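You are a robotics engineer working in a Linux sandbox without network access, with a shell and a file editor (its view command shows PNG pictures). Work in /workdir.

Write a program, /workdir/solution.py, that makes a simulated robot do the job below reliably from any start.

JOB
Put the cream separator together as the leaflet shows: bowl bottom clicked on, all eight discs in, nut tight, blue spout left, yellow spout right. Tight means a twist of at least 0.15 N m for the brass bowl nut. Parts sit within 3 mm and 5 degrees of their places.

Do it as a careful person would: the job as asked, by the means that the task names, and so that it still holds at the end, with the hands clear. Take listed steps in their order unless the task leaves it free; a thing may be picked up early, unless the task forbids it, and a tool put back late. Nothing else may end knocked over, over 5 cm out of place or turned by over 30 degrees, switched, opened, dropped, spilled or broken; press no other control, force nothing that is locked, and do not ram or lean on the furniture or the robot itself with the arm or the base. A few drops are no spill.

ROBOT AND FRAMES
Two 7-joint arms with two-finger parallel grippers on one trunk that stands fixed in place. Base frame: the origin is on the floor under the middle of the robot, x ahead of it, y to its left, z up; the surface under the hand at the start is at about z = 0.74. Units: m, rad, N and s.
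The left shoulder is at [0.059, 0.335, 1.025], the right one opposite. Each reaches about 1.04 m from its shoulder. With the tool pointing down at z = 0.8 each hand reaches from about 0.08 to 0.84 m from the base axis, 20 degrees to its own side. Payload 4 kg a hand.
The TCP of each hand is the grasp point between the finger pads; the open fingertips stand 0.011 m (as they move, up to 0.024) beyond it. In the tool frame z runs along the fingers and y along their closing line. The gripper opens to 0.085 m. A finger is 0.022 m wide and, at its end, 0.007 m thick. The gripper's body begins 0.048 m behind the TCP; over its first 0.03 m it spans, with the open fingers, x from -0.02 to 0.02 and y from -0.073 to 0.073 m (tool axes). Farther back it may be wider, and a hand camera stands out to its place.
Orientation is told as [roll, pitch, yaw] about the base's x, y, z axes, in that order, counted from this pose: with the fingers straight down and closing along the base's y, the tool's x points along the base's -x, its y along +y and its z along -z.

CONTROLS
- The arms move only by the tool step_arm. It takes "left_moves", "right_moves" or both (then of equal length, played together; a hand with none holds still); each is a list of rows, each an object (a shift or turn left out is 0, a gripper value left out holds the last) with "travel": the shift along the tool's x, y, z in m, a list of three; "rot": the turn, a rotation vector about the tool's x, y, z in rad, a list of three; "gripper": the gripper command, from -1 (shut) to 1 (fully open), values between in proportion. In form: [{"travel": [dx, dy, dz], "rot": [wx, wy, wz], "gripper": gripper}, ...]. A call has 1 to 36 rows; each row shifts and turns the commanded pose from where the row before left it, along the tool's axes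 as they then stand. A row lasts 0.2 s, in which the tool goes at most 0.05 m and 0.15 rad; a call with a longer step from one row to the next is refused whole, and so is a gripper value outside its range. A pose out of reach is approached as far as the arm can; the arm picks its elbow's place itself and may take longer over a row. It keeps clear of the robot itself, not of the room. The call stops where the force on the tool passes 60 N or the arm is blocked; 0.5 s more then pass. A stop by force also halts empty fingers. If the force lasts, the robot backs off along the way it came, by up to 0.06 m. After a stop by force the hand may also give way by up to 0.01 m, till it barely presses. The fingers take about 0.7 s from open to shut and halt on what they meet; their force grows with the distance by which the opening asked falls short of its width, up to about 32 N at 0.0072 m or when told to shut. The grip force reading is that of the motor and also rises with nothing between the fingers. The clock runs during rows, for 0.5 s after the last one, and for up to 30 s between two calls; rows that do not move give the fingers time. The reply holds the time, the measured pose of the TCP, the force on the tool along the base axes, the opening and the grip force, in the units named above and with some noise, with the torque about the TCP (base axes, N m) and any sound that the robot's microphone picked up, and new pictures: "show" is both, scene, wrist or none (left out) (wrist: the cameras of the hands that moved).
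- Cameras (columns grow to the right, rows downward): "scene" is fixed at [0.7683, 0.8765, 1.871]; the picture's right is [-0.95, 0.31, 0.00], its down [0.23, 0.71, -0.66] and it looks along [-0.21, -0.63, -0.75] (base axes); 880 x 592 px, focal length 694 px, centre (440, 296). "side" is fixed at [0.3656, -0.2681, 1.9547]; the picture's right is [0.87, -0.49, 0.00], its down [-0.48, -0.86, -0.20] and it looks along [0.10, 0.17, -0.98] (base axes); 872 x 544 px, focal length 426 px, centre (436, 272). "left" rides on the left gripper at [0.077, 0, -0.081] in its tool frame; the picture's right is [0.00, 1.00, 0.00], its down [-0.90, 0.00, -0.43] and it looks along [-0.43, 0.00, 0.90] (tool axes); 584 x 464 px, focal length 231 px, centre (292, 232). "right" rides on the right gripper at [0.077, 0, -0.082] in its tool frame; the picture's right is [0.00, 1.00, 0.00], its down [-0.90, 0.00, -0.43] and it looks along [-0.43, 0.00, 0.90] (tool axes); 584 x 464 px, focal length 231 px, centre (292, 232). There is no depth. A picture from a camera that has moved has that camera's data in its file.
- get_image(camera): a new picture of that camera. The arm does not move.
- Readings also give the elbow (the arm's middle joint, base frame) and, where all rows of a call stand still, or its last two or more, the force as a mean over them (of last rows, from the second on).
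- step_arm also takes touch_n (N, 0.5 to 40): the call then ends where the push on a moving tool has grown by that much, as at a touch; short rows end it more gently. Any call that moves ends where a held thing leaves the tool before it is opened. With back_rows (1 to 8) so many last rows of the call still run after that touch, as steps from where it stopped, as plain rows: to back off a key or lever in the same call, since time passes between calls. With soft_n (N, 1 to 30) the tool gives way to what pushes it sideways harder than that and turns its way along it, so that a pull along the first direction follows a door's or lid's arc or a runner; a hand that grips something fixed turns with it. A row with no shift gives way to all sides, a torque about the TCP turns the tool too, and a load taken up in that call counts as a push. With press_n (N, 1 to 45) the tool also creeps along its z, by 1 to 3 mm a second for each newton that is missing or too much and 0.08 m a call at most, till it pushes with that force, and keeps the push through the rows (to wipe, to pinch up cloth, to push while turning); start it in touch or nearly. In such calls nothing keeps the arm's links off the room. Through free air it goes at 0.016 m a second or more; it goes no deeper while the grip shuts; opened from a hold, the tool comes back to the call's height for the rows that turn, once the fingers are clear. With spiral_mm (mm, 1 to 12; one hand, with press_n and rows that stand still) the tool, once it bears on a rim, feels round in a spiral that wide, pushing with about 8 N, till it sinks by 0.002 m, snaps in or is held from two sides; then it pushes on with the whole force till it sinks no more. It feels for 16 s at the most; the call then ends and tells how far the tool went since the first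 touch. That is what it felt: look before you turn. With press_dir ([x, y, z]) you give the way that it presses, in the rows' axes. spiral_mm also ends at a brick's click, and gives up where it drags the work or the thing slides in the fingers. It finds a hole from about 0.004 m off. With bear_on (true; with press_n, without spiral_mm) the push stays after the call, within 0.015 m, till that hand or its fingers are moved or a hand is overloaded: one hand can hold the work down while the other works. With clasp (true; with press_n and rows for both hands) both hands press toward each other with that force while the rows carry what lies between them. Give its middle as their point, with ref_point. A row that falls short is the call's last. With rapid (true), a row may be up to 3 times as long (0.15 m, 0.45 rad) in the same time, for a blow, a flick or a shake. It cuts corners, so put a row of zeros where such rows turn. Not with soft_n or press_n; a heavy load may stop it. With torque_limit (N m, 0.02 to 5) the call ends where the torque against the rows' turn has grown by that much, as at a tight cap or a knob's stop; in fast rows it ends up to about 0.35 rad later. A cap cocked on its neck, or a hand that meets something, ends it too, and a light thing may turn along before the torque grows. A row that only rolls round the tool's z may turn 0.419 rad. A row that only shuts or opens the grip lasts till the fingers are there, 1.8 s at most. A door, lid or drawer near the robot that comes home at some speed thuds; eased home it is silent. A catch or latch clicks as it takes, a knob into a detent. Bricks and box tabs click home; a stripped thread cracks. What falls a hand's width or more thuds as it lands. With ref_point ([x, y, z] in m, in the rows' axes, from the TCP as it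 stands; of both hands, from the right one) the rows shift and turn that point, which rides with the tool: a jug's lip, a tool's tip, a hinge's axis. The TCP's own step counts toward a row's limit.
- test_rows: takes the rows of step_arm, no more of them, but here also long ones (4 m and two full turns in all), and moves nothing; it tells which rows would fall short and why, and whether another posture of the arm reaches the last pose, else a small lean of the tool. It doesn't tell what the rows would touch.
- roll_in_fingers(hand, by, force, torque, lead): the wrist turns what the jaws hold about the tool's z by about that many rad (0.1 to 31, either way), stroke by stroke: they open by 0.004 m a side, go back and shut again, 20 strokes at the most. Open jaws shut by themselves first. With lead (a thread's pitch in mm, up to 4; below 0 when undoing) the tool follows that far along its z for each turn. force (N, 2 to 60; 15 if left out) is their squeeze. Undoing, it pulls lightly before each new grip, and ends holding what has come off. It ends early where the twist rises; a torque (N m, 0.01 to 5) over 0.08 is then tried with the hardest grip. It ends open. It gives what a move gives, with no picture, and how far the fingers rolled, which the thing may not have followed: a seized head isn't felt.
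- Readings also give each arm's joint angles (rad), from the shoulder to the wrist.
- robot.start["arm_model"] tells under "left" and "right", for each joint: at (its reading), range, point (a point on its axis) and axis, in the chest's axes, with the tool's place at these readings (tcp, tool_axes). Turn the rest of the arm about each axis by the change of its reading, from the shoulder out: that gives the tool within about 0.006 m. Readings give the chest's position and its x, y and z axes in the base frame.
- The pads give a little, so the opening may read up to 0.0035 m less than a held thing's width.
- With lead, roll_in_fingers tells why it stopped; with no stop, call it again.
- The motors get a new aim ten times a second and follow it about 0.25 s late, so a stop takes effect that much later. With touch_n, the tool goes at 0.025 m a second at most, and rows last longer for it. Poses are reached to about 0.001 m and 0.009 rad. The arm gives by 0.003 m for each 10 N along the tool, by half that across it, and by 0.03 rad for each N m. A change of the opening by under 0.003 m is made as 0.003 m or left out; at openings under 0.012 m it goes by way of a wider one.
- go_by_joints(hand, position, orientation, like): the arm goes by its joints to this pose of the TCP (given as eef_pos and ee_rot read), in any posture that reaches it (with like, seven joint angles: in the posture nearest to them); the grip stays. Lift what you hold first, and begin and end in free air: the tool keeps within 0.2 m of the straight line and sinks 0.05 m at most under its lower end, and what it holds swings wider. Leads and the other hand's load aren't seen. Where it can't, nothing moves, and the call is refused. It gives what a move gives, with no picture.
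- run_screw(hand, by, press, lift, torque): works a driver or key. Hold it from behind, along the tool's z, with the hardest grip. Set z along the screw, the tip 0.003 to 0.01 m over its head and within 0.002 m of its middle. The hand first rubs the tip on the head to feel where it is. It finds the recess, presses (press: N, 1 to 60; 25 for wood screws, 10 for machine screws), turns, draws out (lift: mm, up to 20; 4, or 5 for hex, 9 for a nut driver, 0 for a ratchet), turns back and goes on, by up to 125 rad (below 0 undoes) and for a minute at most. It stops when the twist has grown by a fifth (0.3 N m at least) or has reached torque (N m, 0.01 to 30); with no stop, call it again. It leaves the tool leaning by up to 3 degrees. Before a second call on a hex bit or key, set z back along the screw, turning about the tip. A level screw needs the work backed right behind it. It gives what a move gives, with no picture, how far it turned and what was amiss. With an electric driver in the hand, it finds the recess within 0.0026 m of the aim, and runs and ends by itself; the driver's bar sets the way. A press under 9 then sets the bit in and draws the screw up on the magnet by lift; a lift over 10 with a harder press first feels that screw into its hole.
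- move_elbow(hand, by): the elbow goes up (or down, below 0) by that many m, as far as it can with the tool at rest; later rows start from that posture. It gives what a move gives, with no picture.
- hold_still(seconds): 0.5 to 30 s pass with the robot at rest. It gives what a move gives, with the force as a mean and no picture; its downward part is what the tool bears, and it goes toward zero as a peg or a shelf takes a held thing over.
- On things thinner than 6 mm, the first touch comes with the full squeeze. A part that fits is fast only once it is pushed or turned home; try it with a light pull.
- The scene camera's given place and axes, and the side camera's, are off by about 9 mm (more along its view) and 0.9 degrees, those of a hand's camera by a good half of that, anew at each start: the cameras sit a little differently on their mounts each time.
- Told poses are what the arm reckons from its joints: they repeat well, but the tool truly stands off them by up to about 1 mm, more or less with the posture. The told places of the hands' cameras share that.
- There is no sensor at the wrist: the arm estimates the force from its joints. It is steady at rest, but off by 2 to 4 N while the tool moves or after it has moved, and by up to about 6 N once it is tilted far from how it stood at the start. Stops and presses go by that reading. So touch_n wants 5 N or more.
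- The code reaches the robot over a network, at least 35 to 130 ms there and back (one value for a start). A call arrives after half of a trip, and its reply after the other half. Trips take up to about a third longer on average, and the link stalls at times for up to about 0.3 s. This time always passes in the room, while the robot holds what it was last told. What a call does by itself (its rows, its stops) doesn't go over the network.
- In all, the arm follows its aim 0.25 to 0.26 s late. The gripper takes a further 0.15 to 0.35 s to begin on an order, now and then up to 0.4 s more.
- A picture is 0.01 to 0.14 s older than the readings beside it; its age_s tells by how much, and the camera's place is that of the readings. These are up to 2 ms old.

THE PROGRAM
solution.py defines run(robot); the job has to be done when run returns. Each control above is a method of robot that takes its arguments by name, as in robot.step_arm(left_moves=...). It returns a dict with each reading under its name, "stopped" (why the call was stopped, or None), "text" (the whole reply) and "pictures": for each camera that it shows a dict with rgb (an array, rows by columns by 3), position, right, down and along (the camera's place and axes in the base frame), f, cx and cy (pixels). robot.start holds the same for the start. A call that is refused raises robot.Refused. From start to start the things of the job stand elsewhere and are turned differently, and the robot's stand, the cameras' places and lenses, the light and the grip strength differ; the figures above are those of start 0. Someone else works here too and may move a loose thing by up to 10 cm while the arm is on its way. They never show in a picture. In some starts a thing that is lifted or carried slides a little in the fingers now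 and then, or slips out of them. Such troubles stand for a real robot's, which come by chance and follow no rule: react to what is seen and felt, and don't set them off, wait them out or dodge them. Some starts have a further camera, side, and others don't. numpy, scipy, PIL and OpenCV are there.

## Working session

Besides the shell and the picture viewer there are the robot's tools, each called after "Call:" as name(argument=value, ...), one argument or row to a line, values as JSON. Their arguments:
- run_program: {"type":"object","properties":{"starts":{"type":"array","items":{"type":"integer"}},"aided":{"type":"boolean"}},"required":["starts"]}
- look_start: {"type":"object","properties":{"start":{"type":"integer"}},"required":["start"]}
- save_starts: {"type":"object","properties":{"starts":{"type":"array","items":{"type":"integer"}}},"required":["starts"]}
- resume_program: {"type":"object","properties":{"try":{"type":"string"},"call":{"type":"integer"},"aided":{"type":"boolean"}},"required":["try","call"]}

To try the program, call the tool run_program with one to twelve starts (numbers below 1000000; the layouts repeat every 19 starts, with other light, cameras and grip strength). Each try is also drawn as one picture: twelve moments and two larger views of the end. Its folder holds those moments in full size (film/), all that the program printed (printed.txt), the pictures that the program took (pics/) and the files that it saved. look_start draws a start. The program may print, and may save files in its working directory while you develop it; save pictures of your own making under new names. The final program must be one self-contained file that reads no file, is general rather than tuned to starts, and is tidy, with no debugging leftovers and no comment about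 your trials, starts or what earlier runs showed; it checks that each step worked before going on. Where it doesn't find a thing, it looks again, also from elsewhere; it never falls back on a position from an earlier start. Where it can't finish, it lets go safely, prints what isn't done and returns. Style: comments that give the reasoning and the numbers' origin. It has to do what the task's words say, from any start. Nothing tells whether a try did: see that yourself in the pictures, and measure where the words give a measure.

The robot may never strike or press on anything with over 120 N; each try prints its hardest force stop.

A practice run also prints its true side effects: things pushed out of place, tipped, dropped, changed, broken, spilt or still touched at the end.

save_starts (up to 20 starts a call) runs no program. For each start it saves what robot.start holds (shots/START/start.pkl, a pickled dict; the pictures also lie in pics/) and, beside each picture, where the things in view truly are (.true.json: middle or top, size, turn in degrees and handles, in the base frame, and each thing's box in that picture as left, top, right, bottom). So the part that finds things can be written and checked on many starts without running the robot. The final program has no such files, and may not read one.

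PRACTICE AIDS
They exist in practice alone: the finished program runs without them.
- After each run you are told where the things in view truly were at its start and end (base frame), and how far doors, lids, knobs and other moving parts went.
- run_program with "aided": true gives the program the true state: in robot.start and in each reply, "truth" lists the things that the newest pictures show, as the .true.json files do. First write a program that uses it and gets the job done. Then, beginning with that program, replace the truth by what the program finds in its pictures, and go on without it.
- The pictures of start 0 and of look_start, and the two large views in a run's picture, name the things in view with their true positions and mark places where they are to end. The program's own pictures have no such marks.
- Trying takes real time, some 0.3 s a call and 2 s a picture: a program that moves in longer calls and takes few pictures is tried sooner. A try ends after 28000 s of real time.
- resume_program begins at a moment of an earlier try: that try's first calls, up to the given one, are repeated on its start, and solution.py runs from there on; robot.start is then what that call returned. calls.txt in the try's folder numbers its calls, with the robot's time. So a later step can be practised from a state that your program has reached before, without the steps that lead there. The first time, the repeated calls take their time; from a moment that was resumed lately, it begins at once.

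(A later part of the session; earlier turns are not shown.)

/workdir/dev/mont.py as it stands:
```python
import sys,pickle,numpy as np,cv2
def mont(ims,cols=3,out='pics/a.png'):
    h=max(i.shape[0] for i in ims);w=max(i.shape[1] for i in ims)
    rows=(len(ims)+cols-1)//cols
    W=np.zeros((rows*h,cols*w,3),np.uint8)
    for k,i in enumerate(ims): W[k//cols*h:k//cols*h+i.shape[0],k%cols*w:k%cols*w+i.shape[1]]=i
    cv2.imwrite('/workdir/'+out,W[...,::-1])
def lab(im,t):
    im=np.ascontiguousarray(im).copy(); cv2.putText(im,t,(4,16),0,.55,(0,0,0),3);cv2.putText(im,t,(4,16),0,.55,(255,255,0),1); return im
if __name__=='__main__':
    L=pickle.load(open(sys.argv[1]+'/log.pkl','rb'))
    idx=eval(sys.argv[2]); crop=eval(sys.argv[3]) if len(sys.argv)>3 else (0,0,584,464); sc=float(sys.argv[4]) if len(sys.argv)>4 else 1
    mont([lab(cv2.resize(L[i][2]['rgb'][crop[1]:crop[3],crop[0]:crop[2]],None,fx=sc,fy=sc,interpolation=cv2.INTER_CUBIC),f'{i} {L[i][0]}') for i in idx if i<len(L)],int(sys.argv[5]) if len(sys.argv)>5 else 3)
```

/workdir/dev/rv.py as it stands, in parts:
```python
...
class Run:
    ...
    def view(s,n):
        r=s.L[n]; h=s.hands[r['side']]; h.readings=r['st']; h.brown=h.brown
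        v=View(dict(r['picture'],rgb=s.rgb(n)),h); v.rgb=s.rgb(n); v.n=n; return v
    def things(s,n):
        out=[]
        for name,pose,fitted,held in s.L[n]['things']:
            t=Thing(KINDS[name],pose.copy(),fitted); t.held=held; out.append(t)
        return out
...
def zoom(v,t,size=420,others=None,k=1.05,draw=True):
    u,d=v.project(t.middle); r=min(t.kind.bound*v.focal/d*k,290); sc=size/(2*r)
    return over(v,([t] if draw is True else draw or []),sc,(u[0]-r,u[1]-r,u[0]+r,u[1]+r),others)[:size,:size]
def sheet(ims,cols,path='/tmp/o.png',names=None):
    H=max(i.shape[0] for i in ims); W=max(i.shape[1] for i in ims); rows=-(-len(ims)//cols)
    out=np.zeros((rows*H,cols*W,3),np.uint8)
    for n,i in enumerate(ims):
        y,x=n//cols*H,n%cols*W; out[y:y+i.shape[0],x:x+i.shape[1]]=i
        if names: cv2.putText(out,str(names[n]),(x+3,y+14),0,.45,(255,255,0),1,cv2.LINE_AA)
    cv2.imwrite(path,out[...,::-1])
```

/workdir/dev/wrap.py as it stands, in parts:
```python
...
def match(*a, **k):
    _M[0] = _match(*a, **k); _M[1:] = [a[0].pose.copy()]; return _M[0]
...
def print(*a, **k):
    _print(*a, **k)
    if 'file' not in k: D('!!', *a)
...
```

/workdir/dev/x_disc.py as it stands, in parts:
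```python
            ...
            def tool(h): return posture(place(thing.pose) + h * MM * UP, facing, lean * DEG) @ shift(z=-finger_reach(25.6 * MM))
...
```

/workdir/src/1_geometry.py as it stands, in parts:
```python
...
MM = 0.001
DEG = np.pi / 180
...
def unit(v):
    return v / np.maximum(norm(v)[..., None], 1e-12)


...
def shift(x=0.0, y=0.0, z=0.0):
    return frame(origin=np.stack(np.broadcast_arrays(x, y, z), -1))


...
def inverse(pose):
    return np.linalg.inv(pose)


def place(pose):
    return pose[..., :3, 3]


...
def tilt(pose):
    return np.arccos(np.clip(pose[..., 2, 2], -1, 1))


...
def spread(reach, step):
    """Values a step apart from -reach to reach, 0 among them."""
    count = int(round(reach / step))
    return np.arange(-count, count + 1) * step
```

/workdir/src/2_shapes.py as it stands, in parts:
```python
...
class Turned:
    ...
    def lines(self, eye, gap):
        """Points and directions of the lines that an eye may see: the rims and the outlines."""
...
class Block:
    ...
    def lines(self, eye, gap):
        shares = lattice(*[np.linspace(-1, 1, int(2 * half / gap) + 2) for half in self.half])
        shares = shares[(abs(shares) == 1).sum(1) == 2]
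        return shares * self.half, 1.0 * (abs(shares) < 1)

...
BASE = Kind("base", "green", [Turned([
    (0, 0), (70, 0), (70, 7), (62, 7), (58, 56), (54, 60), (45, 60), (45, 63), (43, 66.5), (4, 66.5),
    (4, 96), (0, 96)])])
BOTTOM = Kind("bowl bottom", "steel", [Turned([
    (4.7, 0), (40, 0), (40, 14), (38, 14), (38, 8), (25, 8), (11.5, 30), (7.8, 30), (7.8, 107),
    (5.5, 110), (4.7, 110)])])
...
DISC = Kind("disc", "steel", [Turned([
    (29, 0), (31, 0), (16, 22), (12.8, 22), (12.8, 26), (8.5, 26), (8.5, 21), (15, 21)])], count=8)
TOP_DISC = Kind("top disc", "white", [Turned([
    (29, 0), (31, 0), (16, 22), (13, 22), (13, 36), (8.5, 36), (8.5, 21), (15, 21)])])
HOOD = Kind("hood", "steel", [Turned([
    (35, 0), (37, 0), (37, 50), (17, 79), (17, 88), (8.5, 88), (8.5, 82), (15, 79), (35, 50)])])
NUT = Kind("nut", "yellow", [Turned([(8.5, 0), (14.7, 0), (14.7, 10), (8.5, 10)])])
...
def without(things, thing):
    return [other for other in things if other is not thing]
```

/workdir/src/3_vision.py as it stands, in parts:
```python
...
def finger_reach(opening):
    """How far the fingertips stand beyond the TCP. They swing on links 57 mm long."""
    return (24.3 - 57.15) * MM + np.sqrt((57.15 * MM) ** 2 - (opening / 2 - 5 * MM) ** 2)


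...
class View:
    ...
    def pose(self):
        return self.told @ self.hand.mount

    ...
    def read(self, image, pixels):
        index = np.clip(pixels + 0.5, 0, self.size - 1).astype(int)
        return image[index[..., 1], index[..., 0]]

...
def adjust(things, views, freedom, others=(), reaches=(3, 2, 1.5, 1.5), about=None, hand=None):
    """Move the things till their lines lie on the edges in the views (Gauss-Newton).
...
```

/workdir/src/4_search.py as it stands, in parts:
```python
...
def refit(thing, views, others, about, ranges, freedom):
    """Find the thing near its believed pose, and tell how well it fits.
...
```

```bash
cd /workdir; grep -n -A14 'NUT' runs/023_start47/dev.txt | cut -c1-200 | head -30; echo; cut -c1-170 runs/023_start39/dev.txt | grep -v -E 'lower|host' | head -150
```

```text
135:[630|1229] NUT right c2.2 (0.675,-0.047,0.765 f0 l0) (0.588,-0.078,0.941 f0 l0) seat
136-[636|1236]   UNFOLD left [-0.5  0.   0.1  1.6 -0.   1.5  0.6]
137-[641|1242]   inspect v104 no truth
138-[652|1259]   fingers 0.52 v106 no truth op 29.3 chg [-0.9 -1.  -0.1] 0.7
139-[652|1260]   held right c0.0 (0.675,-0.047,0.800 f0 l0) (0.590,-0.079,0.941 f0 l0) seat
140-[657|1268]   fingers 0.45 v107 no truth op 29.3 chg [-0.4  0.1  0.4] 0.6
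141-[657|1268]   host 0.53 moved [-0.3 -2. ] at [588.1 -79.7]
142-[663|1282]   lower  [  0.1   0.  174.9] [0.3 1.8 2.5]
143-[663|1283]   UNSEEN 0.24 v108 no truth op 30.0 chg [0. 0. 0.] 0.0
144-[687|1420]      ['heard: thud', 'fingers rolled: 2.793', 'stopped: the grip shut on nothing']
145-[688|1425] !! nut: the nut didn't get tight: the grip shut on nothing
146-[695|1453]      ['fingers rolled: 0.0', 'stopped: the jaws are shut, and hold nothing']
147-[696|1457] !! nut: the nut didn't get tight: the jaws are shut, and hold nothing
148-[701|1468]      ['fingers rolled: 0.0', 'stopped: the grip shut on nothing']
149-[702|1470] !! nut: the nut didn't get tight: the grip shut on nothing

[63|111] survey [(array([ 2.9, -2.1,  6.9]), array([6.5, 3.4, 2.6])), (array([0.2, 1. , 1.8]), array([-5.3,  0. ,  1.1]))] missing [] propped ['leaflet'] base [ 587.7 -13
[63|135] BOWL BOTTOM right c0.6 (0.693,0.006,0.780 f145 l41) (0.578,-0.140,0.855 f45 l70) seat
[90|144]   inspect v14 no truth
[100|161]   fingers 0.49 v16 no truth op 15.5 chg [-1.7  0.3 -0.3] 0.5
[100|162]   held right c0.1 (0.692,0.006,0.815 f145 l41) (0.578,-0.139,0.857 f44 l70) seat
[106|175]   fingers 0.66 v17 no truth op 15.5 chg [ 0.2 -0.3  1.6] 0.8
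[113|192]   fingers 0.62 v18 no truth op 15.5 chg [ 0.1 -0.  -0.4] 0.1
[119|203]   check1 0.73 v19 off [ 0.3 -0.3  0.6] tilt 0.1  seat no truth
[137|222]   UNFOLD right [-0.4  0.   0.2  1.7 -0.   1.5  0.6]
[140|228]   check2 0.70 v20 off [ 0.6 -0.1  0.4] tilt 0.1  seat no truth
[151|250]      ['heard: snap']
[154|254]   click
[154|256] RUBBER RING right c0.5 (0.538,0.343,0.766 f45 l45) (0.597,-0.165,0.846 f29 l45) seat
[163|270]   inspect v22 err [-0.3 -0.1  0.5] tilt 0.0/0
[176|288]   fingers 0.74 v24 err [-0.2  0.3  0.3] tilt 0.3/0 op 4.0 chg [0.1 0.1 0.1] 0.3
[176|289]   held right c0.5 (0.537,0.343,0.802 f45 l45) (0.597,-0.165,0.846 f30 l45) seat
[181|297]   fingers 0.72 v25 err [-0.4  0.9 -0.4] tilt 0.2/0 op 4.0 chg [-0.3 -0.1  0. ] 0.2
[192|318]   fingers 0.70 v26 err [-0.3  0.3  0.5] tilt 0.6/1 op 4.0 chg [-0.1 -0.1 -0.3] 0.6
[195|325]   fingers 0.69 v27 err [-0.4 -0.2 -1.9] tilt 1.6/1 op 4.0 chg [-1.1  0.3  0.8] 1.3
[202|339]   check1 0.84 v28 off [-0.1  0.3  1.3] tilt 0.4  seat err [-0.6 -0.5  0.5] tilt 0.0/0
[207|347]   check2 0.87 v29 off [0.3 0.2 0.9] tilt 2.2  seat err [-0.6 -0.5  0.5] tilt 0.0/0
[207|348] DISC right c0.3 (0.510,-0.015,0.785 f15 l0) (0.587,-0.130,0.872 f0 l0) seat
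[210|353]   inspect v30 err [-0.2  0.1 -0. ] tilt 0.0/0
[222|373]   fingers 0.66 v32 err [0.3 0.6 0.3] tilt 1.3/0 op 23.9 chg [ 0.3 -0.1  0.7] 1.1
[222|374]   held right c0.3 (0.509,-0.015,0.819 f14 l0) (0.587,-0.131,0.873 f14 l1) seat
[226|382]   fingers 0.68 v33 err [-0.1  0.1 -0.1] tilt 0.2/1 op 23.9 chg [ 0.  -0.  -0.1] 0.1
[234|403]   fingers 0.63 v34 err [0.1 0.7 0.4] tilt 0.5/1 op 23.9 chg [ 0.2 -0.  -0.1] 0.1
[240|412]   check1 0.72 v35 off [0.1 0.3 0.6] tilt 0.3  seat err [-0.1  0.   0. ] tilt 0.0/0
[244|418]   check2 0.70 v36 off [-0.2  0.3 -0.2] tilt 0.8  seat err [-0.1  0.   0. ] tilt 0.0/0
[244|419] DISC right c0.3 (0.390,-0.070,0.785 f15 l0) (0.588,-0.130,0.872 f0 l0) seat
[248|425]   inspect v37 err [-0.3 -0.3  0. ] tilt 0.0/0
[250|429] !! disc: the disc has been moved
[259|442]   FOUND [('disc', array([456.4, -82.3, 753. ]), 0, False)]
[259|444] DISC right c0.3 (0.456,-0.082,0.785 f45 l0) (0.588,-0.130,0.872 f0 l0) seat
[264|449]   inspect v41 err [ 0.3 -0.4 -0. ] tilt 0.0/0
[278|471]   fingers 0.72 v43 err [ 0.1 -0.   0.6] tilt 1.1/0 op 26.0 chg [-0.6 -0.2  0.5] 0.8
[278|472]   held right c0.3 (0.456,-0.082,0.820 f45 l0) (0.588,-0.130,0.873 f45 l0) seat
[281|479]   fingers 0.73 v44 err [-0.4  0.8 -0.4] tilt 0.3/1 op 26.0 chg [-0.1  0.   0.2] 0.1
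[293|508]   fingers 0.64 v45 err [ 0.3  0.8 -0.2] tilt 0.2/1 op 26.0 chg [ 0.2 -0.1 -0.2] 0.1
[298|516]   check1 0.71 v46 off [ 0.2  0.2 -0. ] tilt 0.4  seat err [0.3 0.3 0. ] tilt 0.0/0
[303|522]   check2 0.74 v47 off [ 0.4  0.1 -0.2] tilt 0.4  seat err [0.3 0.3 0. ] tilt 0.0/0
[303|523] DISC right c0.3 (0.417,0.018,0.785 f45 l0) (0.587,-0.130,0.874 f0 l0) seat
[306|527]   inspect v48 err [-0.1 -0.  -0. ] tilt 0.0/0
[317|544]   fingers 0.71 v50 err [-0.   0.2 -0.1] tilt 1.3/0 op 25.1 chg [-0.7 -0.2  0.5] 1.3
[317|545]   held right c0.3 (0.417,0.018,0.820 f45 l0) (0.587,-0.130,0.874 f45 l1) seat
[320|553]   fingers 0.74 v51 err [-0.3  0.5  0.1] tilt 0.2/1 op 25.1 chg [-0.1 -0.   0.1] 0.2
[331|578]   fingers 0.62 v52 err [-0.6  0.7 -0. ] tilt 0.1/1 op 25.1 chg [ 0.1 -0.1  0. ] 0.1
[337|588]   check1 0.71 v53 off [0.7 0.4 1.8] tilt 0.8  seat err [-0.3  0.2  0. ] tilt 0.0/0
[341|594]   check2 0.75 v54 off [ 0.4 -0.1 -0.3] tilt 0.5  seat err [-0.3  0.2  0. ] tilt 0.0/0
[341|595] DISC right c0.3 (0.514,0.096,0.785 f15 l0) (0.588,-0.130,0.880 f0 l0) seat
[344|598]   inspect v55 err [-0.3 -0.2  0. ] tilt 0.0/0
[355|616]   fingers 0.73 v57 err [-0.4  0.1  0.2] tilt 1.4/1 op 24.5 chg [-0.4  0.   0.7] 1.1
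[355|617]   held right c0.2 (0.514,0.096,0.819 f14 l0) (0.588,-0.130,0.880 f15 l1) seat
[358|627]   fingers 0.65 v58 err [ 0.5 -0.2  0.4] tilt 0.4/1 op 23.9 chg [ 0.  -0.1 -0. ] 0.5
[368|657]   fingers 0.56 v59 err [-0.3  0.2  0.2] tilt 0.5/1 op 23.9 chg [ 0.1 -0.1 -0.1] 0.4
[373|667]   check1 0.63 v60 off [ 0.5 -0.3  0.9] tilt 0.3  seat err [-0.  1.  0.] tilt 0.0/0
[377|673]   check2 0.63 v61 off [-0.2 -0.4  0.3] tilt 0.7  seat err [-0.  1.  0.] tilt 0.0/0
[377|674] DISC right c0.4 (0.505,0.181,0.785 f45 l0) (0.588,-0.130,0.886 f0 l0) seat
[381|678]   inspect v62 err [-0.2 -0.1 -0. ] tilt 0.0/0
[393|696]   fingers 0.73 v64 err [-0.2  0.2  0.4] tilt 1.4/0 op 26.0 chg [-0.3 -0.1  0.5] 1.1
[393|697]   held right c0.2 (0.505,0.181,0.819 f44 l0) (0.588,-0.130,0.886 f44 l1) seat
[397|707]   fingers 0.74 v65 err [-0.3  0.7 -0.4] tilt 0.3/1 op 26.0 chg [-0.  -0.   0.1] 0.2
[407|731]   fingers 0.58 v66 err [ 0.2  0.  -0.1] tilt 0.4/1 op 26.0 chg [-0.   0.1 -0. ] 0.4
[412|742]   check1 0.66 v67 off [ 0.9  0.1 -0.2] tilt 0.8  seat err [-1.4  0.2  0. ] tilt 0.0/0
[415|747]   check2 0.70 v68 off [ 0.9 -0.3 -1.2] tilt 0.7  seat err [-1.4  0.2  0. ] tilt 0.0/0
[415|748] DISC right c0.3 (0.391,0.144,0.785 f45 l0) (0.588,-0.130,0.892 f0 l0) seat
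[419|752]   inspect v69 err [-0.4  0.3 -0. ] tilt 0.0/0
[431|771]   fingers 0.69 v71 err [-0.1  0.4 -0. ] tilt 1.2/0 op 26.0 chg [-0.1 -0.1  0.5] 1.2
[431|772]   held right c0.3 (0.390,0.144,0.819 f45 l0) (0.587,-0.130,0.892 f44 l1) seat
[435|780]   fingers 0.72 v72 err [ 0.   0.2 -0.2] tilt 0.2/1 op 26.0 chg [-0.  0.  0.] 0.2
[444|809]   fingers 0.54 v73 err [ 0.1  0.4 -0.3] tilt 0.2/1 op 26.0 chg [-0.  -0.1  0.2] 0.1
[449|824]   check1 0.61 v74 off [0.  0.2 0.2] tilt 0.3  seat err [0.5 0.1 0. ] tilt 0.0/0
[453|829]   check2 0.64 v75 off [-0.1 -0.1 -0.3] tilt 0.4  seat err [0.5 0.1 0. ] tilt 0.0/0
[456|834] DISC left c0.8 (0.499,0.263,0.785 f0 l8) (0.585,-0.127,0.898 f-45 l9) seat
[459|838]   inspect v76 err [-0.3  0.1 -0. ] tilt 0.0/0
[471|857]   fingers 0.72 v78 err [-0.3  0.6 -1. ] tilt 0.6/0 op 26.0 chg [-0.7 -0.8  1.9] 0.9
[471|858]   held left c0.8 (0.499,0.263,0.820 f0 l8) (0.585,-0.128,0.900 f-45 l8) seat
[475|865]   fingers 0.73 v79 err [-0.5  0.9 -1. ] tilt 0.4/1 op 26.0 chg [ 0.1 -0.1 -0.2] 0.6
[485|893]   fingers 0.63 v80 err [ 0.   1.  -0.6] tilt 0.5/0 op 26.0 chg [ 0.2 -0.1 -0.2] 0.7
[490|907]   check1 0.67 v81 off [-0.1 -0.6 -1. ] tilt 0.6  seat err [0.1 1.5 0. ] tilt 0.0/0
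[493|911]   check2 0.69 v82 off [-0.5 -0.6 -1. ] tilt 0.3  seat err [0.1 1.5 0. ] tilt 0.0/0
[497|917] DISC right c0.4 (0.398,0.257,0.785 f45 l0) (0.588,-0.130,0.904 f0 l0) seat
[502|922]   inspect v83 err [ 0.3  0.5 -0. ] tilt 0.0/0
[511|932]   UNFOLD right [-0.7  0.  -0.1  1.6  0.   1.5  0.6]
[527|956]   fingers 0.71 v85 err [-0.2  0.8  0.3] tilt 1.6/0 op 23.9 chg [-0.9 -0.1  0.6] 1.4
[527|957]   held right c0.2 (0.398,0.256,0.819 f45 l0) (0.588,-0.130,0.904 f45 l1) seat
[530|967]      ['stopped in row 15 (right hand): the held thing left the tool; the commanded pose is now the measured one']
[530|967] !! disc: stopped in row 15 (right hand): the held thing left the tool; the commanded pose is now the measured one
[548|993]   FOUND [('disc', array([423.3, -95.7, 753. ]), 0, False)]
[548|996] DISC right c0.3 (0.423,-0.096,0.785 f89 l0) (0.588,-0.130,0.904 f0 l0) seat
[563|1015] !! disc: not where it was: disc
[572|1030]   FOUND [('disc', array([431.9, -88.2, 753. ]), 0, False)]
[572|1034] DISC right c0.3 (0.432,-0.088,0.785 f75 l0) (0.588,-0.130,0.904 f0 l0) seat
[579|1039]   inspect v93 err [ -1.3   1.6 -13. ] tilt 0.0/27
[579|1040] DISC right c0.3 (0.431,-0.092,0.785 f75 l0) (0.588,-0.130,0.904 f0 l0) seat
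[589|1052] !! disc: not where it was: disc
[597|1065]   FOUND [('disc', array([431.8, -88.6, 756.3]), 3, True)]
[597|1069] DISC right c0.3 (0.432,-0.087,0.788 f74 l3) (0.588,-0.130,0.904 f0 l0) seat
[613|1085] !! disc: not where it was: disc
[621|1099]   FOUND [('disc', array([432. , -88.5, 753. ]), 0, False)]
[621|1102] DISC right c0.3 (0.432,-0.088,0.785 f75 l0) (0.588,-0.130,0.904 f0 l0) seat
[628|1108]   inspect v104 err [ -1.2   1.6 -13. ] tilt 0.0/27
[628|1109] DISC right c0.3 (0.431,-0.092,0.785 f75 l0) (0.588,-0.130,0.904 f0 l0) seat
[630|1111]   inspect v105 err [ -0.9   1.9 -13. ] tilt 0.0/27
[643|1131]      ['stopped in row 1 (right hand): the held thing left the tool; the commanded pose is now the measured one']
[643|1131] !! disc: stopped in row 1 (right hand): the held thing left the tool; the commanded pose is now the measured one
[644|1134] DISC right c0.3 (0.431,-0.092,0.785 f75 l0) (0.588,-0.130,0.904 f0 l0) seat
[645|1136]   inspect v107 err [-0.3 -0.4  0. ] tilt 0.0/0
[645|1138] DISC right c0.3 (0.428,-0.099,0.785 f89 l0) (0.588,-0.130,0.904 f0 l0) seat
[647|1140]   inspect v108 err [-0.5 -0.3  0. ] tilt 0.0/0
[659|1158]   fingers 0.71 v110 err [-0.4  0.6 -0.2] tilt 1.1/0 op 24.8 chg [-0.6 -0.1  0.7] 0.8
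[659|1159]   held right c0.2 (0.427,-0.100,0.819 f90 l0) (0.588,-0.130,0.904 f29 l0) seat
[663|1165]   fingers 0.74 v111 err [ 0.4  0.5 -0. ] tilt 0.6/1 op 23.9 chg [ 0.2 -0.1  0.1] 0.2
[671|1187]   fingers 0.56 v112 err [-0.1  0.6 -0.6] tilt 0.4/1 op 23.9 chg [-0.  -0.1  0.1] 0.3
[676|1202]   check1 0.68 v113 off [ 0.4 -0.1  0.1] tilt 0.2  seat err [-0.   0.1  0. ] tilt 0.0/0
[679|1207]   check2 0.62 v114 off [ 0.4 -0.3 -0.6] tilt 0.6  seat err [-0.   0.1  0. ] tilt 0.0/0
[679|1208] TOP DISC right c0.5 (0.630,0.120,0.788 f45 l12) (0.583,-0.130,0.913 f0 l12) seat
[684|1213]   inspect v115 err [-0.   0.3  0. ] tilt 0.0/0
[692|1224]   fingers 0.72 v117 err [ 0.2  0.  -0.1] tilt 0.1/0 op 26.0 chg [ 0.9 -0.1 -0.8] 0.3
[692|1225]   held right c0.5 (0.630,0.120,0.823 f44 l11) (0.584,-0.134,0.912 f44 l11) seat
[696|1234]   fingers 0.74 v118 err [-0.5  0.1 -0.1] tilt 0.4/0 op 26.0 chg [ 0.1  0.1 -0.1] 0.1
[704|1256]   fingers 0.75 v119 err [-0.2  0.4 -0.5] tilt 1.0/0 op 26.0 chg [-0.1 -0.1 -0. ] 1.0
[708|1272]   check1 0.78 v120 off [-0.4 -0.2  0.2] tilt 0.6  seat err [-0.   1.1  1. ] tilt 0.0/0
[712|1277]   check2 0.77 v121 off [-0.1 -0.5 -0.9] tilt 0.6  seat err [-0.   1.1  1. ] tilt 0.0/0
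[715|1281] HOOD left c0.7 (0.699,0.246,0.843 f0 l12) (0.585,-0.127,0.923 f-45 l12) seat
[718|1285]   inspect v122 err [-0.6  1.  -0. ] tilt 0.0/0
[729|1297]   fingers 0.66 v124 err [-1.2  0.9 -0.8] tilt 0.8/1 op 33.2 chg [-0.5 -0.7  1.5] 0.3
[729|1298]   held left c0.7 (0.699,0.246,0.878 f0 l11) (0.584,-0.127,0.925 f-45 l12) seat
[733|1304]   fingers 0.64 v125 err [-0.1  0.8 -1.5] tilt 0.2/0 op 33.2 chg [-0.1 -0.   0.2] 0.1
[752|1531]   SPIRAL [-2.6 -0.8 79. ] stopped in row 2 (left hand): it sank and bears again, or is held from
[752|1532]   fingers 0.65 v126 err [-0.4  1.3 -2.2] tilt 0.5/1 op 33.2 chg [-0.6  0.   0.1] 0.7
[756|1544]   check1 0.74 v127 off [-3.6 -0.2 -1.2] tilt 0.5  seat err [ 3.2  1.6 -0.5] tilt 0.0/1
[759|1548]   check2 0.79 v128 off [-3.8 -0.4 -0.9] tilt 0.5  seat err [ 3.2  1.6 -0.5] tilt 0.0/1
[764|1553]   check3 0.80 v129 off [-3.5 -0.6 -0.8] tilt 0.3  seat err [ 3.2  1.6 -0.5] tilt 0.0/1
[769|1559] HOOD right c0.2 (0.588,-0.129,0.923 f15 l0) (0.591,-0.128,0.924 f0 l0) seat
[776|1566]   inspect v131 err [-0.6  0.6 -1.9] tilt 1.1/1
[790|1593]   fingers 0.65 v133 err [-0.9  0.3 -1.3] tilt 0.9/1 op 33.2 chg [-0.2  0.3 -0.6] 0.7
[790|1594]   held right c0.2 (0.588,-0.131,1.033 f14 l1) (0.591,-0.129,0.923 f14 l0) seat
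[792|1598]   fingers 0.67 v134 err [-0.5  0.5 -1.1] tilt 0.4/0 op 33.2 chg [ 0. -0. -0.] 0.1
[802|1641]   fingers 0.67 v135 err [-0.9  0.2 -1.3] tilt 0.1/0 op 33.2 chg [ 0.1  0.  -0.1] 0.2
[807|1655]   check1 0.65 v136 off [ 0.2  1.3 -1.9] tilt 0.4  seat err [ 0.1 -0.9  0.5] tilt 0.0/0
[810|1659]   check2 0.71 v137 off [-0.   1.1 -1.9] tilt 0.0  seat err [ 0.1 -0.9  0.5] tilt 0.0/0
[810|1659] NUT right c0.0 (0.594,0.010,0.765 f15 l0) (0.588,-0.131,0.941 f0 l0) seat
[814|1663]   inspect v138 no truth
[826|1677]   fingers 0.60 v140 no truth op 27.6 chg [-1.2 -0.1  0.2] 2.4
[826|1678]   held right c0.0 (0.594,0.011,0.800 f14 l0) (0.588,-0.131,0.942 f14 l2) seat
[830|1686]   fingers 0.45 v141 no truth op 27.6 chg [-0.3  0.1  0.7] 0.4
[836|1703]   fingers 0.49 v142 no truth op 27.6 chg [0.5 0.1 0.5] 0.5
[888|1982]      ['fingers rolled: 12.566']
[948|2262]      ['fingers rolled: 12.566']
```

```bash
cd /workdir; cut -c1-170 runs/023_start39/dev.txt | grep -v -E 'lower|host' | tail -n +151; grep -B3 -A8 'HOOD left' runs/023_start39/dev.txt | cut -c1-170; grep -A12 'HOOD' runs/023_start47/dev.txt | cut -c1-170; cat > /tmp/a.py <<'EOF'
exec(open('/workdir/dev/rv.py').read())
R=Run('023_start47'); ims=[]
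for n in (105,106,107,108):
    v=R.view(n); T=R.things(n); t=[t for t in T if t.kind is NUT][0]
    ims.append(zoom(v,t,400,T,k=4,draw=False))
R=Run('023_start39')
for n in (89,93,104,142):
    v=R.view(n); T=R.things(n); t=[t for t in T if (t.kind is DISC and not t.fitted) or t.held]
    ims.append(zoom(v,t[0],400,T,k=2.5,draw=False) if t else cv2.resize(v.rgb,(400,318)))
sheet(ims,4)
EOF
python3 /tmp/a.py
```

```text
[1017|2547]      ['fingers rolled: 11.694', 'stopped: the twist at the wrist rose to the torque asked for']
[1020|2550]   check1 0.53 v143 off [ 2.1 -0.2 -1.2] tilt 1.2  seat no truth
[1023|2555]   check2 0.58 v144 off [ 2.   0.3 -2.7] tilt 2.3  seat no truth
[1028|2560]   check3 0.65 v145 off [ 2.3  0.3 -2.5] tilt 1.6  seat no truth
[1028|2562] BLUE SPOUT right c0.0 (0.435,-0.451,0.840 f-6 l0) (0.576,-0.186,0.900 f-10 l0) seat
[1033|2566]   inspect v146 err [-0.1  0.6 -0. ] tilt 0.0/0
[1043|2578]   fingers 0.70 v148 err [-0.6  0.5 -0.2] tilt 0.3/0 op 2.5 chg [-1.2  0.6  0.5] 0.8
[1043|2578]   held right c0.0 (0.435,-0.451,0.875 f-5 l0) (0.576,-0.186,0.900 f-10 l0) seat
[1047|2585]   fingers 0.69 v149 err [-0.6  0.3 -0.6] tilt 0.2/0 op 2.5 chg [0.  0.1 0. ] 0.2
[1058|2608]   fingers 0.72 v150 err [-0.6  0.2  0.1] tilt 0.3/0 op 2.5 chg [-0. -0. -0.] 0.2
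[1064|2617]   check1 0.74 v151 off [ 0.9  0.5 -0.5] tilt 0.2 turn 0 seat err [-1.6 -0.2  0. ] tilt 0.0/0
[1067|2621]   check2 0.82 v152 off [ 0.5  0.6 -0.9] tilt 0.2 turn 0 seat err [-1.6 -0.2  0. ] tilt 0.0/0
[1067|2622] YELLOW SPOUT right c0.0 (0.447,-0.612,0.780 f11 l0) (0.559,-0.179,0.926 f-29 l0) seat
[1072|2626]   inspect v153 err [ 0.2 -0.1 -0. ] tilt 0.0/0
[1083|2639]   fingers 0.71 v155 err [-0.1  0.7 -1. ] tilt 0.2/0 op 3.1 chg [-1.2  0.2  0.7] 0.7
[1083|2640]   held right c0.0 (0.448,-0.612,0.815 f12 l0) (0.560,-0.179,0.927 f-30 l0) seat
[1089|2650]   fingers 0.70 v156 err [ 0.2 -0.2 -0.9] tilt 0.6/0 op 3.1 chg [0.  0.1 0.1] 0.2
[1098|2665]   fingers 0.75 v157 err [-0.1 -0.2 -0.9] tilt 0.4/0 op 3.1 chg [-0. -0.  0.] 0.0
[1103|2674]   check1 0.78 v158 off [ 0.7  1.  -0.2] tilt 0.3 turn -2 seat err [ 0.7 -0.7  0. ] tilt 0.0/0
[1106|2678]   check2 0.83 v159 off [ 0.7  1.  -0.4] tilt 0.5 turn -2 seat err [ 0.7 -0.7  0. ] tilt 0.0/0
[1112|2683]   check3 0.86 v160 off [ 0.7  1.  -0.4] tilt 0.4 turn -2 seat err [ 0.7 -0.7  0. ] tilt 0.0/0
[1112|2685] YELLOW SPOUT right c0.0 (0.615,-0.179,0.926 f27 l0) (0.617,-0.178,0.926 f29 l0) seat
[1120|2693]   inspect v162 err [-0.2  0.3 -0.8] tilt 0.4/0
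[1132|2708]   fingers 0.75 v164 err [ 0.1 -0.4 -0.9] tilt 0.7/0 op 2.8 chg [ 0.5  0.3 -0.2] 1.0
[1132|2709]   held right c0.0 (0.615,-0.179,0.972 f26 l0) (0.616,-0.178,0.926 f30 l0) seat
[1135|2713]   fingers 0.76 v165 err [ 0.4  0.5 -0.7] tilt 0.1/0 op 2.8 chg [-0.  0. -0.] 0.1
[1144|2729]   fingers 0.74 v166 err [ 0.8 -0.1 -0.6] tilt 0.2/0 op 2.8 chg [-0.   0.  -0.4] 0.3
[1149|2740]   check1 0.75 v167 off [-0.6  0.6 -0.3] tilt 0.4 turn 1 seat err [ 0.2 -0.3  0. ] tilt 0.0/0
[1152|2743]   check2 0.82 v168 off [-0.6  0.5 -0.6] tilt 0.2 turn 1 seat err [ 0.2 -0.3  0. ] tilt 0.0/0
[1152|2744] FLOAT CHAMBER right c0.0 (0.703,-0.294,0.788 f-30 l0) (0.589,-0.185,0.960 f0 l0) seat
[1155|2747]   inspect v169 err [ 0.6 -0.1 -0. ] tilt 0.0/0
[1163|2757]   fingers 0.79 v171 err [ 0.1  0.7 -0.7] tilt 0.2/0 op 4.0 chg [-0.5  0.3  0.2] 0.3
[1163|2758]   held right c0.0 (0.703,-0.294,0.823 f-29 l0) (0.604,-0.183,0.961 f14 l0) seat
[1168|2766]   fingers 0.79 v172 err [-0.7 -0.1 -0.6] tilt 0.1/0 op 4.0 chg [-0.  -0.1  0.4] 0.2
[1175|2781]   fingers 0.76 v173 err [-0.5 -0.2 -0.7] tilt 0.2/0 op 4.0 chg [ 0.   0.  -0.5] 0.2
[1180|2788]   check1 0.84 v174 off [ 1.4  0.1 -0.4] tilt 0.5  seat err [-1.6 -0.3  0. ] tilt 0.0/0
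[1183|2791]   check2 0.85 v175 off [ 1.3  0.  -0.3] tilt 0.4  seat err [-1.6 -0.3  0. ] tilt 0.0/0
[1183|2792] FLOAT right c0.0 (0.578,-0.320,0.777 f0 l0) (0.588,-0.128,0.961 f0 l0) seat
[1188|2797]   inspect v176 err [0.8 0.1 0.2] tilt 0.0/0
[1200|2809]   fingers 0.60 v178 err [ 0.6  0.5 -0.1] tilt 0.9/0 op 16.1 chg [ 0.2 -0.1  0.1] 0.7
[1200|2809]   held right c0.1 (0.579,-0.320,0.812 f0 l0) (0.588,-0.128,0.961 f0 l0) seat
[1205|2815]   fingers 0.61 v179 err [1.2 0.1 0.2] tilt 0.3/1 op 16.1 chg [-0.  -0.1  0.1] 0.1
[1213|2824]   fingers 0.63 v180 err [2.  0.9 1.9] tilt 0.9/1 op 16.1 chg [ 1.1 -0.5 -1.1] 1.4
[1217|2830]   check1 0.76 v181 off [0.6 0.7 3. ] tilt 2.7  seat err [ 0.  -0.1 -0.3] tilt 0.0/0
[1221|2832]   check2 0.74 v182 off [0.7 0.4 3.7] tilt 2.8  seat err [ 0.  -0.1 -0.3] tilt 0.0/0
[1226|2836]   check3 0.78 v183 off [-0.1 -0.3  1.3] tilt 1.6  seat err [ 0.  -0.1 -0.3] tilt 0.0/0
[1226|2837] TANK right c0.0 (0.654,-0.519,0.809 f-45 l4) (0.590,-0.198,1.015 f0 l4) seat
[1229|2839]   inspect v184 err [ 0.6 -0.1 -0.2] tilt 0.0/0
[1240|2851]   fingers 0.74 v186 err [ 0.   0.8 -0.6] tilt 1.9/1 op 1.2 chg [0.5 0.2 0.3] 1.9
[1240|2852]   held right c0.0 (0.654,-0.519,0.844 f-45 l4) (0.590,-0.196,1.018 f0 l2) seat
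[1247|2861]   fingers 0.75 v187 err [ 0. -0. -0.] tilt 0.5/1 op 1.2 chg [ 0.5  0.1 -0.7] 0.7
[1252|2869]   fingers 0.81 v188 err [0.3 0.2 0.3] tilt 0.3/0 op 1.2 chg [ 0.1  0.2 -0.4] 0.1
[1258|2881]   check1 0.78 v189 off [-0.2 -0.2 -0.2] tilt 0.0  seat err [-0.2  0.7 -0.2] tilt 0.0/0
[1261|2884]   check2 0.83 v190 off [-0.3 -0.3 -0.3] tilt 0.0  seat err [-0.2  0.7 -0.2] tilt 0.0/0
[1261|2887] PLUG right c1.2 (0.494,-0.205,0.823 f59 l45) (0.578,-0.131,1.038 f15 l45) seat
[1267|2891]   inspect v191 no truth
[1278|2904]   fingers 0.57 v193 no truth op 22.0 chg [ 1.2 -0.2  1.1] 1.3
[1278|2905]   held right c0.9 (0.494,-0.207,0.858 f59 l45) (0.578,-0.132,1.038 f14 l43) seat
[1284|2913]   fingers 0.58 v194 no truth op 22.0 chg [ 0.3 -0.1  0.6] 1.3
[1295|2961]   SPIRAL [  1.9   1.5 214.8] stopped in row 2 (right hand): it sank and bears again, or is held fro
[1295|2961]   fingers 0.61 v195 no truth op 22.0 chg [-0.2  1.2  0.6] 2.7
[1300|2977]   check1 0.58 v196 off [-0.8 -0.8 -0.7] tilt 1.7  seat no truth
[1304|2982]   check2 0.66 v197 off [-1.  -0.9 -0.7] tilt 1.1  seat no truth
[1304|2982] !! The separator is put together. The nut may not sit well.
[704|1256]   fingers 0.75 v119 err [-0.2  0.4 -0.5] tilt 1.0/0 op 26.0 chg [-0.1 -0.1 -0. ] 1.0
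[708|1272]   check1 0.78 v120 off [-0.4 -0.2  0.2] tilt 0.6  seat err [-0.   1.1  1. ] tilt 0.0/0
[712|1277]   check2 0.77 v121 off [-0.1 -0.5 -0.9] tilt 0.6  seat err [-0.   1.1  1. ] tilt 0.0/0
[715|1281] HOOD left c0.7 (0.699,0.246,0.843 f0 l12) (0.585,-0.127,0.923 f-45 l12) seat
[718|1285]   inspect v122 err [-0.6  1.  -0. ] tilt 0.0/0
[729|1297]   fingers 0.66 v124 err [-1.2  0.9 -0.8] tilt 0.8/1 op 33.2 chg [-0.5 -0.7  1.5] 0.3
[729|1298]   held left c0.7 (0.699,0.246,0.878 f0 l11) (0.584,-0.127,0.925 f-45 l12) seat
[733|1304]   fingers 0.64 v125 err [-0.1  0.8 -1.5] tilt 0.2/0 op 33.2 chg [-0.1 -0.   0.2] 0.1
[733|1304]   host 0.59 moved [3.2 1.5] at [ 591.2 -128.4]
[744|1405]   lower TOUCH [ 0.2 -0.7 91.3] [0.7 0.7 1.6]
[747|1439]   lower TOUCH [ 0.4 -0.2 91.5] [ 1.6 -1.   1.9]
[752|1531]   SPIRAL [-2.6 -0.8 79. ] stopped in row 2 (left hand): it sank and bears again, or is held from
[578|1126] HOOD left c0.5 (0.439,0.417,0.843 f0 l12) (0.587,-0.077,0.923 f-45 l12) seat
[582|1131]   inspect v96 err [-0.6  0.3 -0. ] tilt 0.0/0
[595|1148]   fingers 0.64 v98 err [-0.3  0.8 -1.5] tilt 0.6/1 op 33.1 chg [-0.7 -0.9  1.3] 0.6
[595|1149]   held left c0.5 (0.439,0.417,0.878 f0 l11) (0.587,-0.078,0.925 f-30 l12) seat
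[599|1157]   fingers 0.66 v99 err [ 0.2  1.  -1.7] tilt 0.4/0 op 33.1 chg [-0.3  0.2  0.6] 0.1
[599|1157]   host 0.57 moved [-2.3  2.3] at [588.4 -77.7]
[610|1192]   lower  [ 0.  -0.9 78.9] [-1.7 -1.4 -0.7]
[610|1194]   fingers 0.62 v100 err [-0.3  1.  -2.2] tilt 0.2/0 op 33.1 chg [ 0.  -0.2  0.2] 0.3
[615|1210]   check1 0.74 v101 off [-0.3 -1.8 -2.4] tilt 0.1  seat err [0.4 2.3 0.5] tilt 0.0/0
[619|1216]   check2 0.79 v102 off [-0.1 -1.9 -2.4] tilt 0.1  seat err [0.4 2.3 0.5] tilt 0.0/0
[624|1224]   check3 0.81 v103 off [-0.2 -1.8 -2.4] tilt 0.1  seat err [0.4 2.3 0.5] tilt 0.0/0
[630|1229] NUT right c2.2 (0.675,-0.047,0.765 f0 l0) (0.588,-0.078,0.941 f0 l0) seat
[636|1236]   UNFOLD left [-0.5  0.   0.1  1.6 -0.   1.5  0.6]
```

View /tmp/o.png

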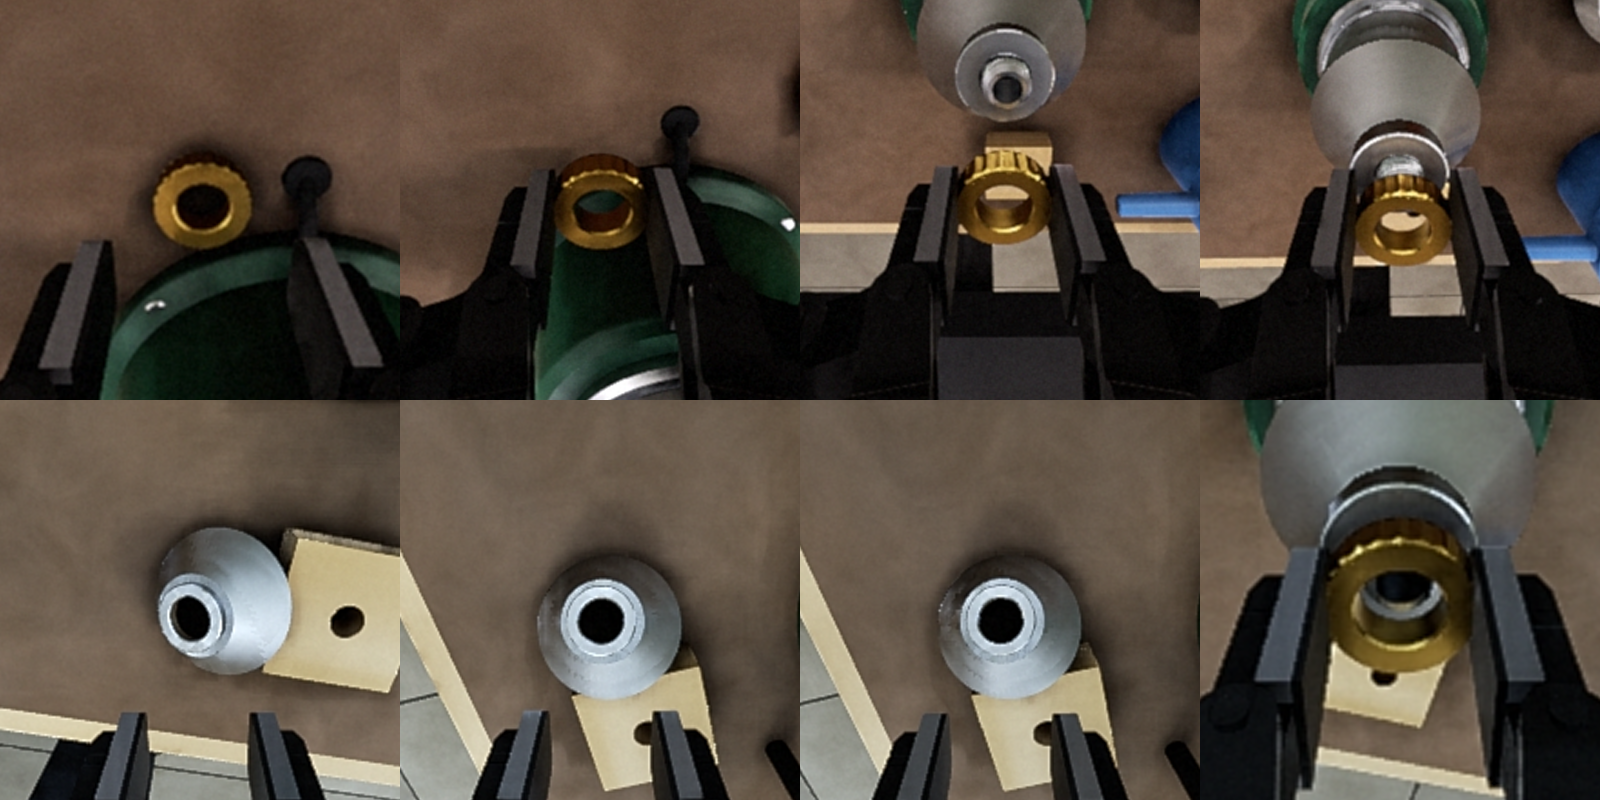

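```bash
cd /workdir; cat > /tmp/a.py <<'EOF'
exec(open('/workdir/dev/rv.py').read())
ims=[]
for run,n,true in (('023_start39',125,(.588,-.130)),('023_start47',99,(.588,-.080))):
    R=Run(run); v=R.view(n); T=R.things(n); b=[t for t in T if t.kind is BOTTOM][0]
    print(place(b.pose)/MM, v.eye/MM, unit(v.eye-b.middle)[2])
    d=shift(true[0]-b.pose[0,3],true[1]-b.pose[1,3])
    for t in T:
        if t.fitted: t.pose=d@t.pose
    ims.append(zoom(v,b,520,T,k=1.1,draw=[t for t in T if t.fitted and t.kind in (BOTTOM,BASE,TOP_DISC)]))
    for k in (BOTTOM,TOP_DISC,BASE):
        h=[t for t in T if t.kind is k][0]; s=replace(h); adjust([s],[v],[1.5*MM,1.5*MM,0,0,0,0],without(T,h),(4,2,1.5,1.5)); print(k.name,(place(s.pose)-place(h.pose))/MM,match(s,[v],without(T,h)),len(v.lines(s,without(T,h))[0]))
R=Run('023_start47')
for n in (107,108):
    v=R.view(n); T=R.things(n); t=[t for t in T if t.kind is NUT][0]
    t.pose=v.tool@inverse(R.view(n).tool)@t.pose
    ims.append(zoom(v,t,520,T,k=3,draw=[t]+[t for t in T if t.kind in (BOTTOM,HOOD)]))
    for dx in np.arange(-12,13,3):
        s=replace(t,pose=v.tool@shift(dx*MM)@inverse(v.tool)@t.pose)
        pads = v.tool @ shift(z=finger_reach(v.opening) - 5 * MM)
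        f=refit(s,[v],without(T,t),pads,[spread(2*MM,1*MM),[0],np.arange(-15,12,1.5)*MM,spread(6*DEG,3*DEG),spread(24*DEG,3*DEG),[0]],[MM,MM,MM,2*DEG,3*DEG,DEG])
        print(n,dx,'%.2f'%f,place(inverse(v.tool)@s.pose)/MM,tilt(s.pose)/DEG)
sheet(ims,2)
EOF
python3 /tmp/a.py
```

```text
[ 588.  -129.9  807. ] [ 587.1 -133.5 1120.5] 0.9999000567981778
bowl bottom [ 3.2  1.5 -0. ] 0.5926808034341167 145
top disc [ 0.1 -0.4 -0. ] 0.6395276387532552 106
base [ 0.1 -0.2  0. ] 0.5352549140835986 244
[590.7 -80.  807. ] [ 597.4  -75.  1126.9] 0.9995016791441313
bowl bottom [-0.4  1.5 -0. ] 0.6433680800140881 141
top disc [ 0.7  0.3 -0. ] 0.7014975712217134 96
base [0.3 0.1 0. ] 0.49612231132311696 230
107 -12 0.38 [-13.2  -0.7  35.8] 6.0675835426500875
107 -9 0.37 [-8.1 -0.9 32.2] 7.519146690545052
107 -6 0.35 [-7.  -1.4 28.8] 18.1700953690094
107 -3 0.45 [-2.1 -1.1 26.5] 2.2458246617839093
107 0 0.46 [-0.8 -1.1 24.9] 0.83324861864363
107 3 0.48 [ 1.4 -1.4 23.3] 0.8615849164127709
107 6 0.46 [ 5.5 -1.5 19.2] 5.854334011699647
107 9 0.46 [ 7.5 -1.6 17.3] 7.895438703831982
107 12 0.39 [ 9.8 -1.2 15. ] 9.224087961772343
108 -12 0.40 [-11.5  -1.2  27.3] 2.045288964532516
108 -9 0.41 [-10.   -0.6  26.5] 0.6880763604737485
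108 -6 0.44 [-8.9 -0.8 25.6] 0.6803581358859903
108 -3 0.42 [-6.9 -1.4 23. ] 0.35596001722201437
108 0 0.40 [-2.1 -0.5 34.7] 26.025192242701248
108 3 0.52 [ 4.2 -1.5 36. ] 3.1598767478398226
108 6 0.54 [ 4.7 -1.9 35.8] 0.9678984342521874
108 9 0.47 [ 5.2 -1.6 34.9] 2.4729503107420725
108 12 0.40 [ 9.5 -2.3 26.4] 1.4405687861487055
```

View /tmp/o.png

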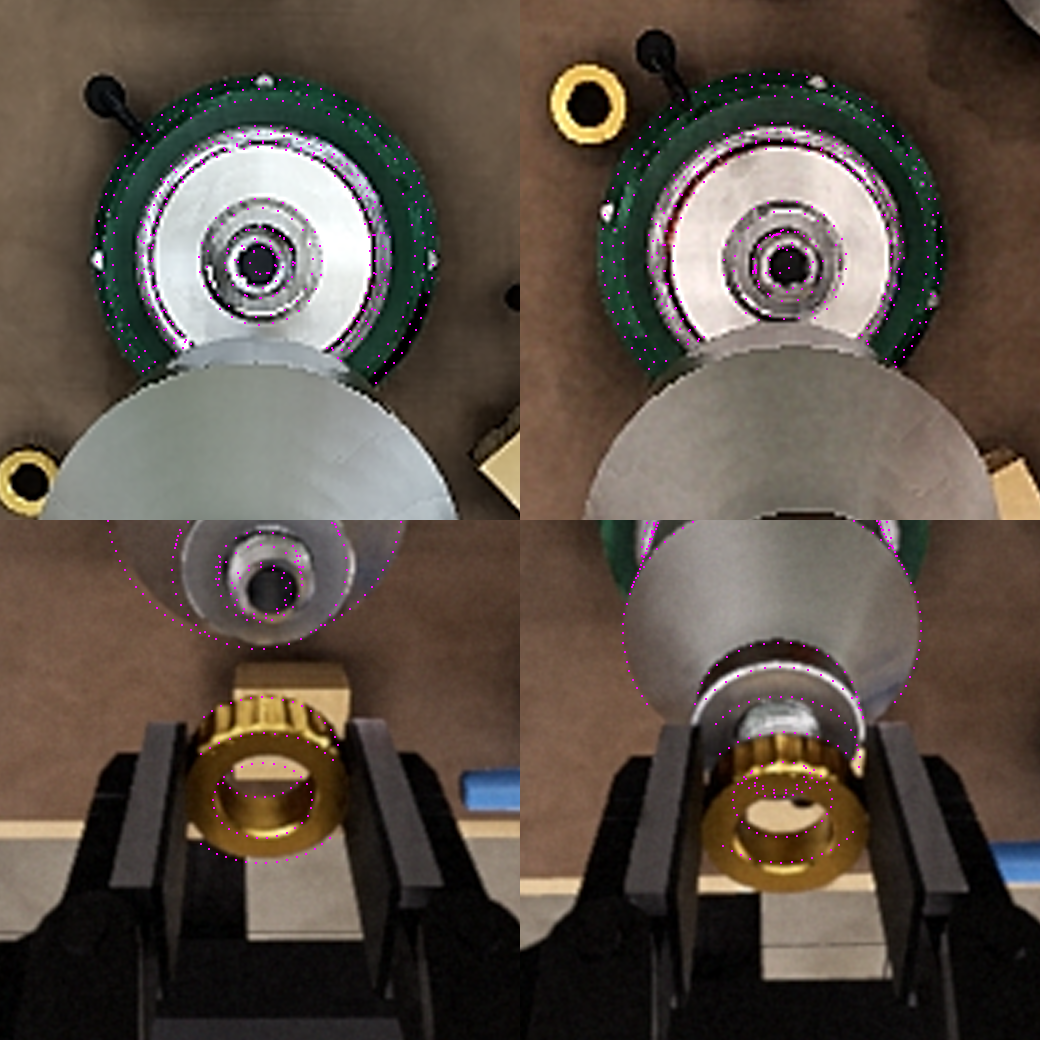

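```bash
cd /workdir; ls runs/023_start47 | head -20; ls runs/023_start47/film; awk '$0 ~ /t(ime)? ?=? ?6[56][0-9]/' runs/023_start47/calls.txt | cut -c1-250 | head -20; head -3 runs/023_start47/calls.txt | cut -c1-250; ls runs/023_start47/pics | head -3;  ls runs/023_start47/pics | wc -l
```

```text
calls.txt
dev.txt
errs.pkl
film
film.png
pics
printed.txt
solution.py
views.pkl
00_0s.png
01_41s.png
02_86s.png
03_122s.png
04_173s.png
05_242s.png
06_298s.png
07_419s.png
08_579s.png
09_764s.png
10_847s.png
11_954s.png
1 7.6 s go_by_joints
2 13.7 s go_by_joints
3 15.2 s step_arm
000_left.json
000_left.png
000_right.json
226
```

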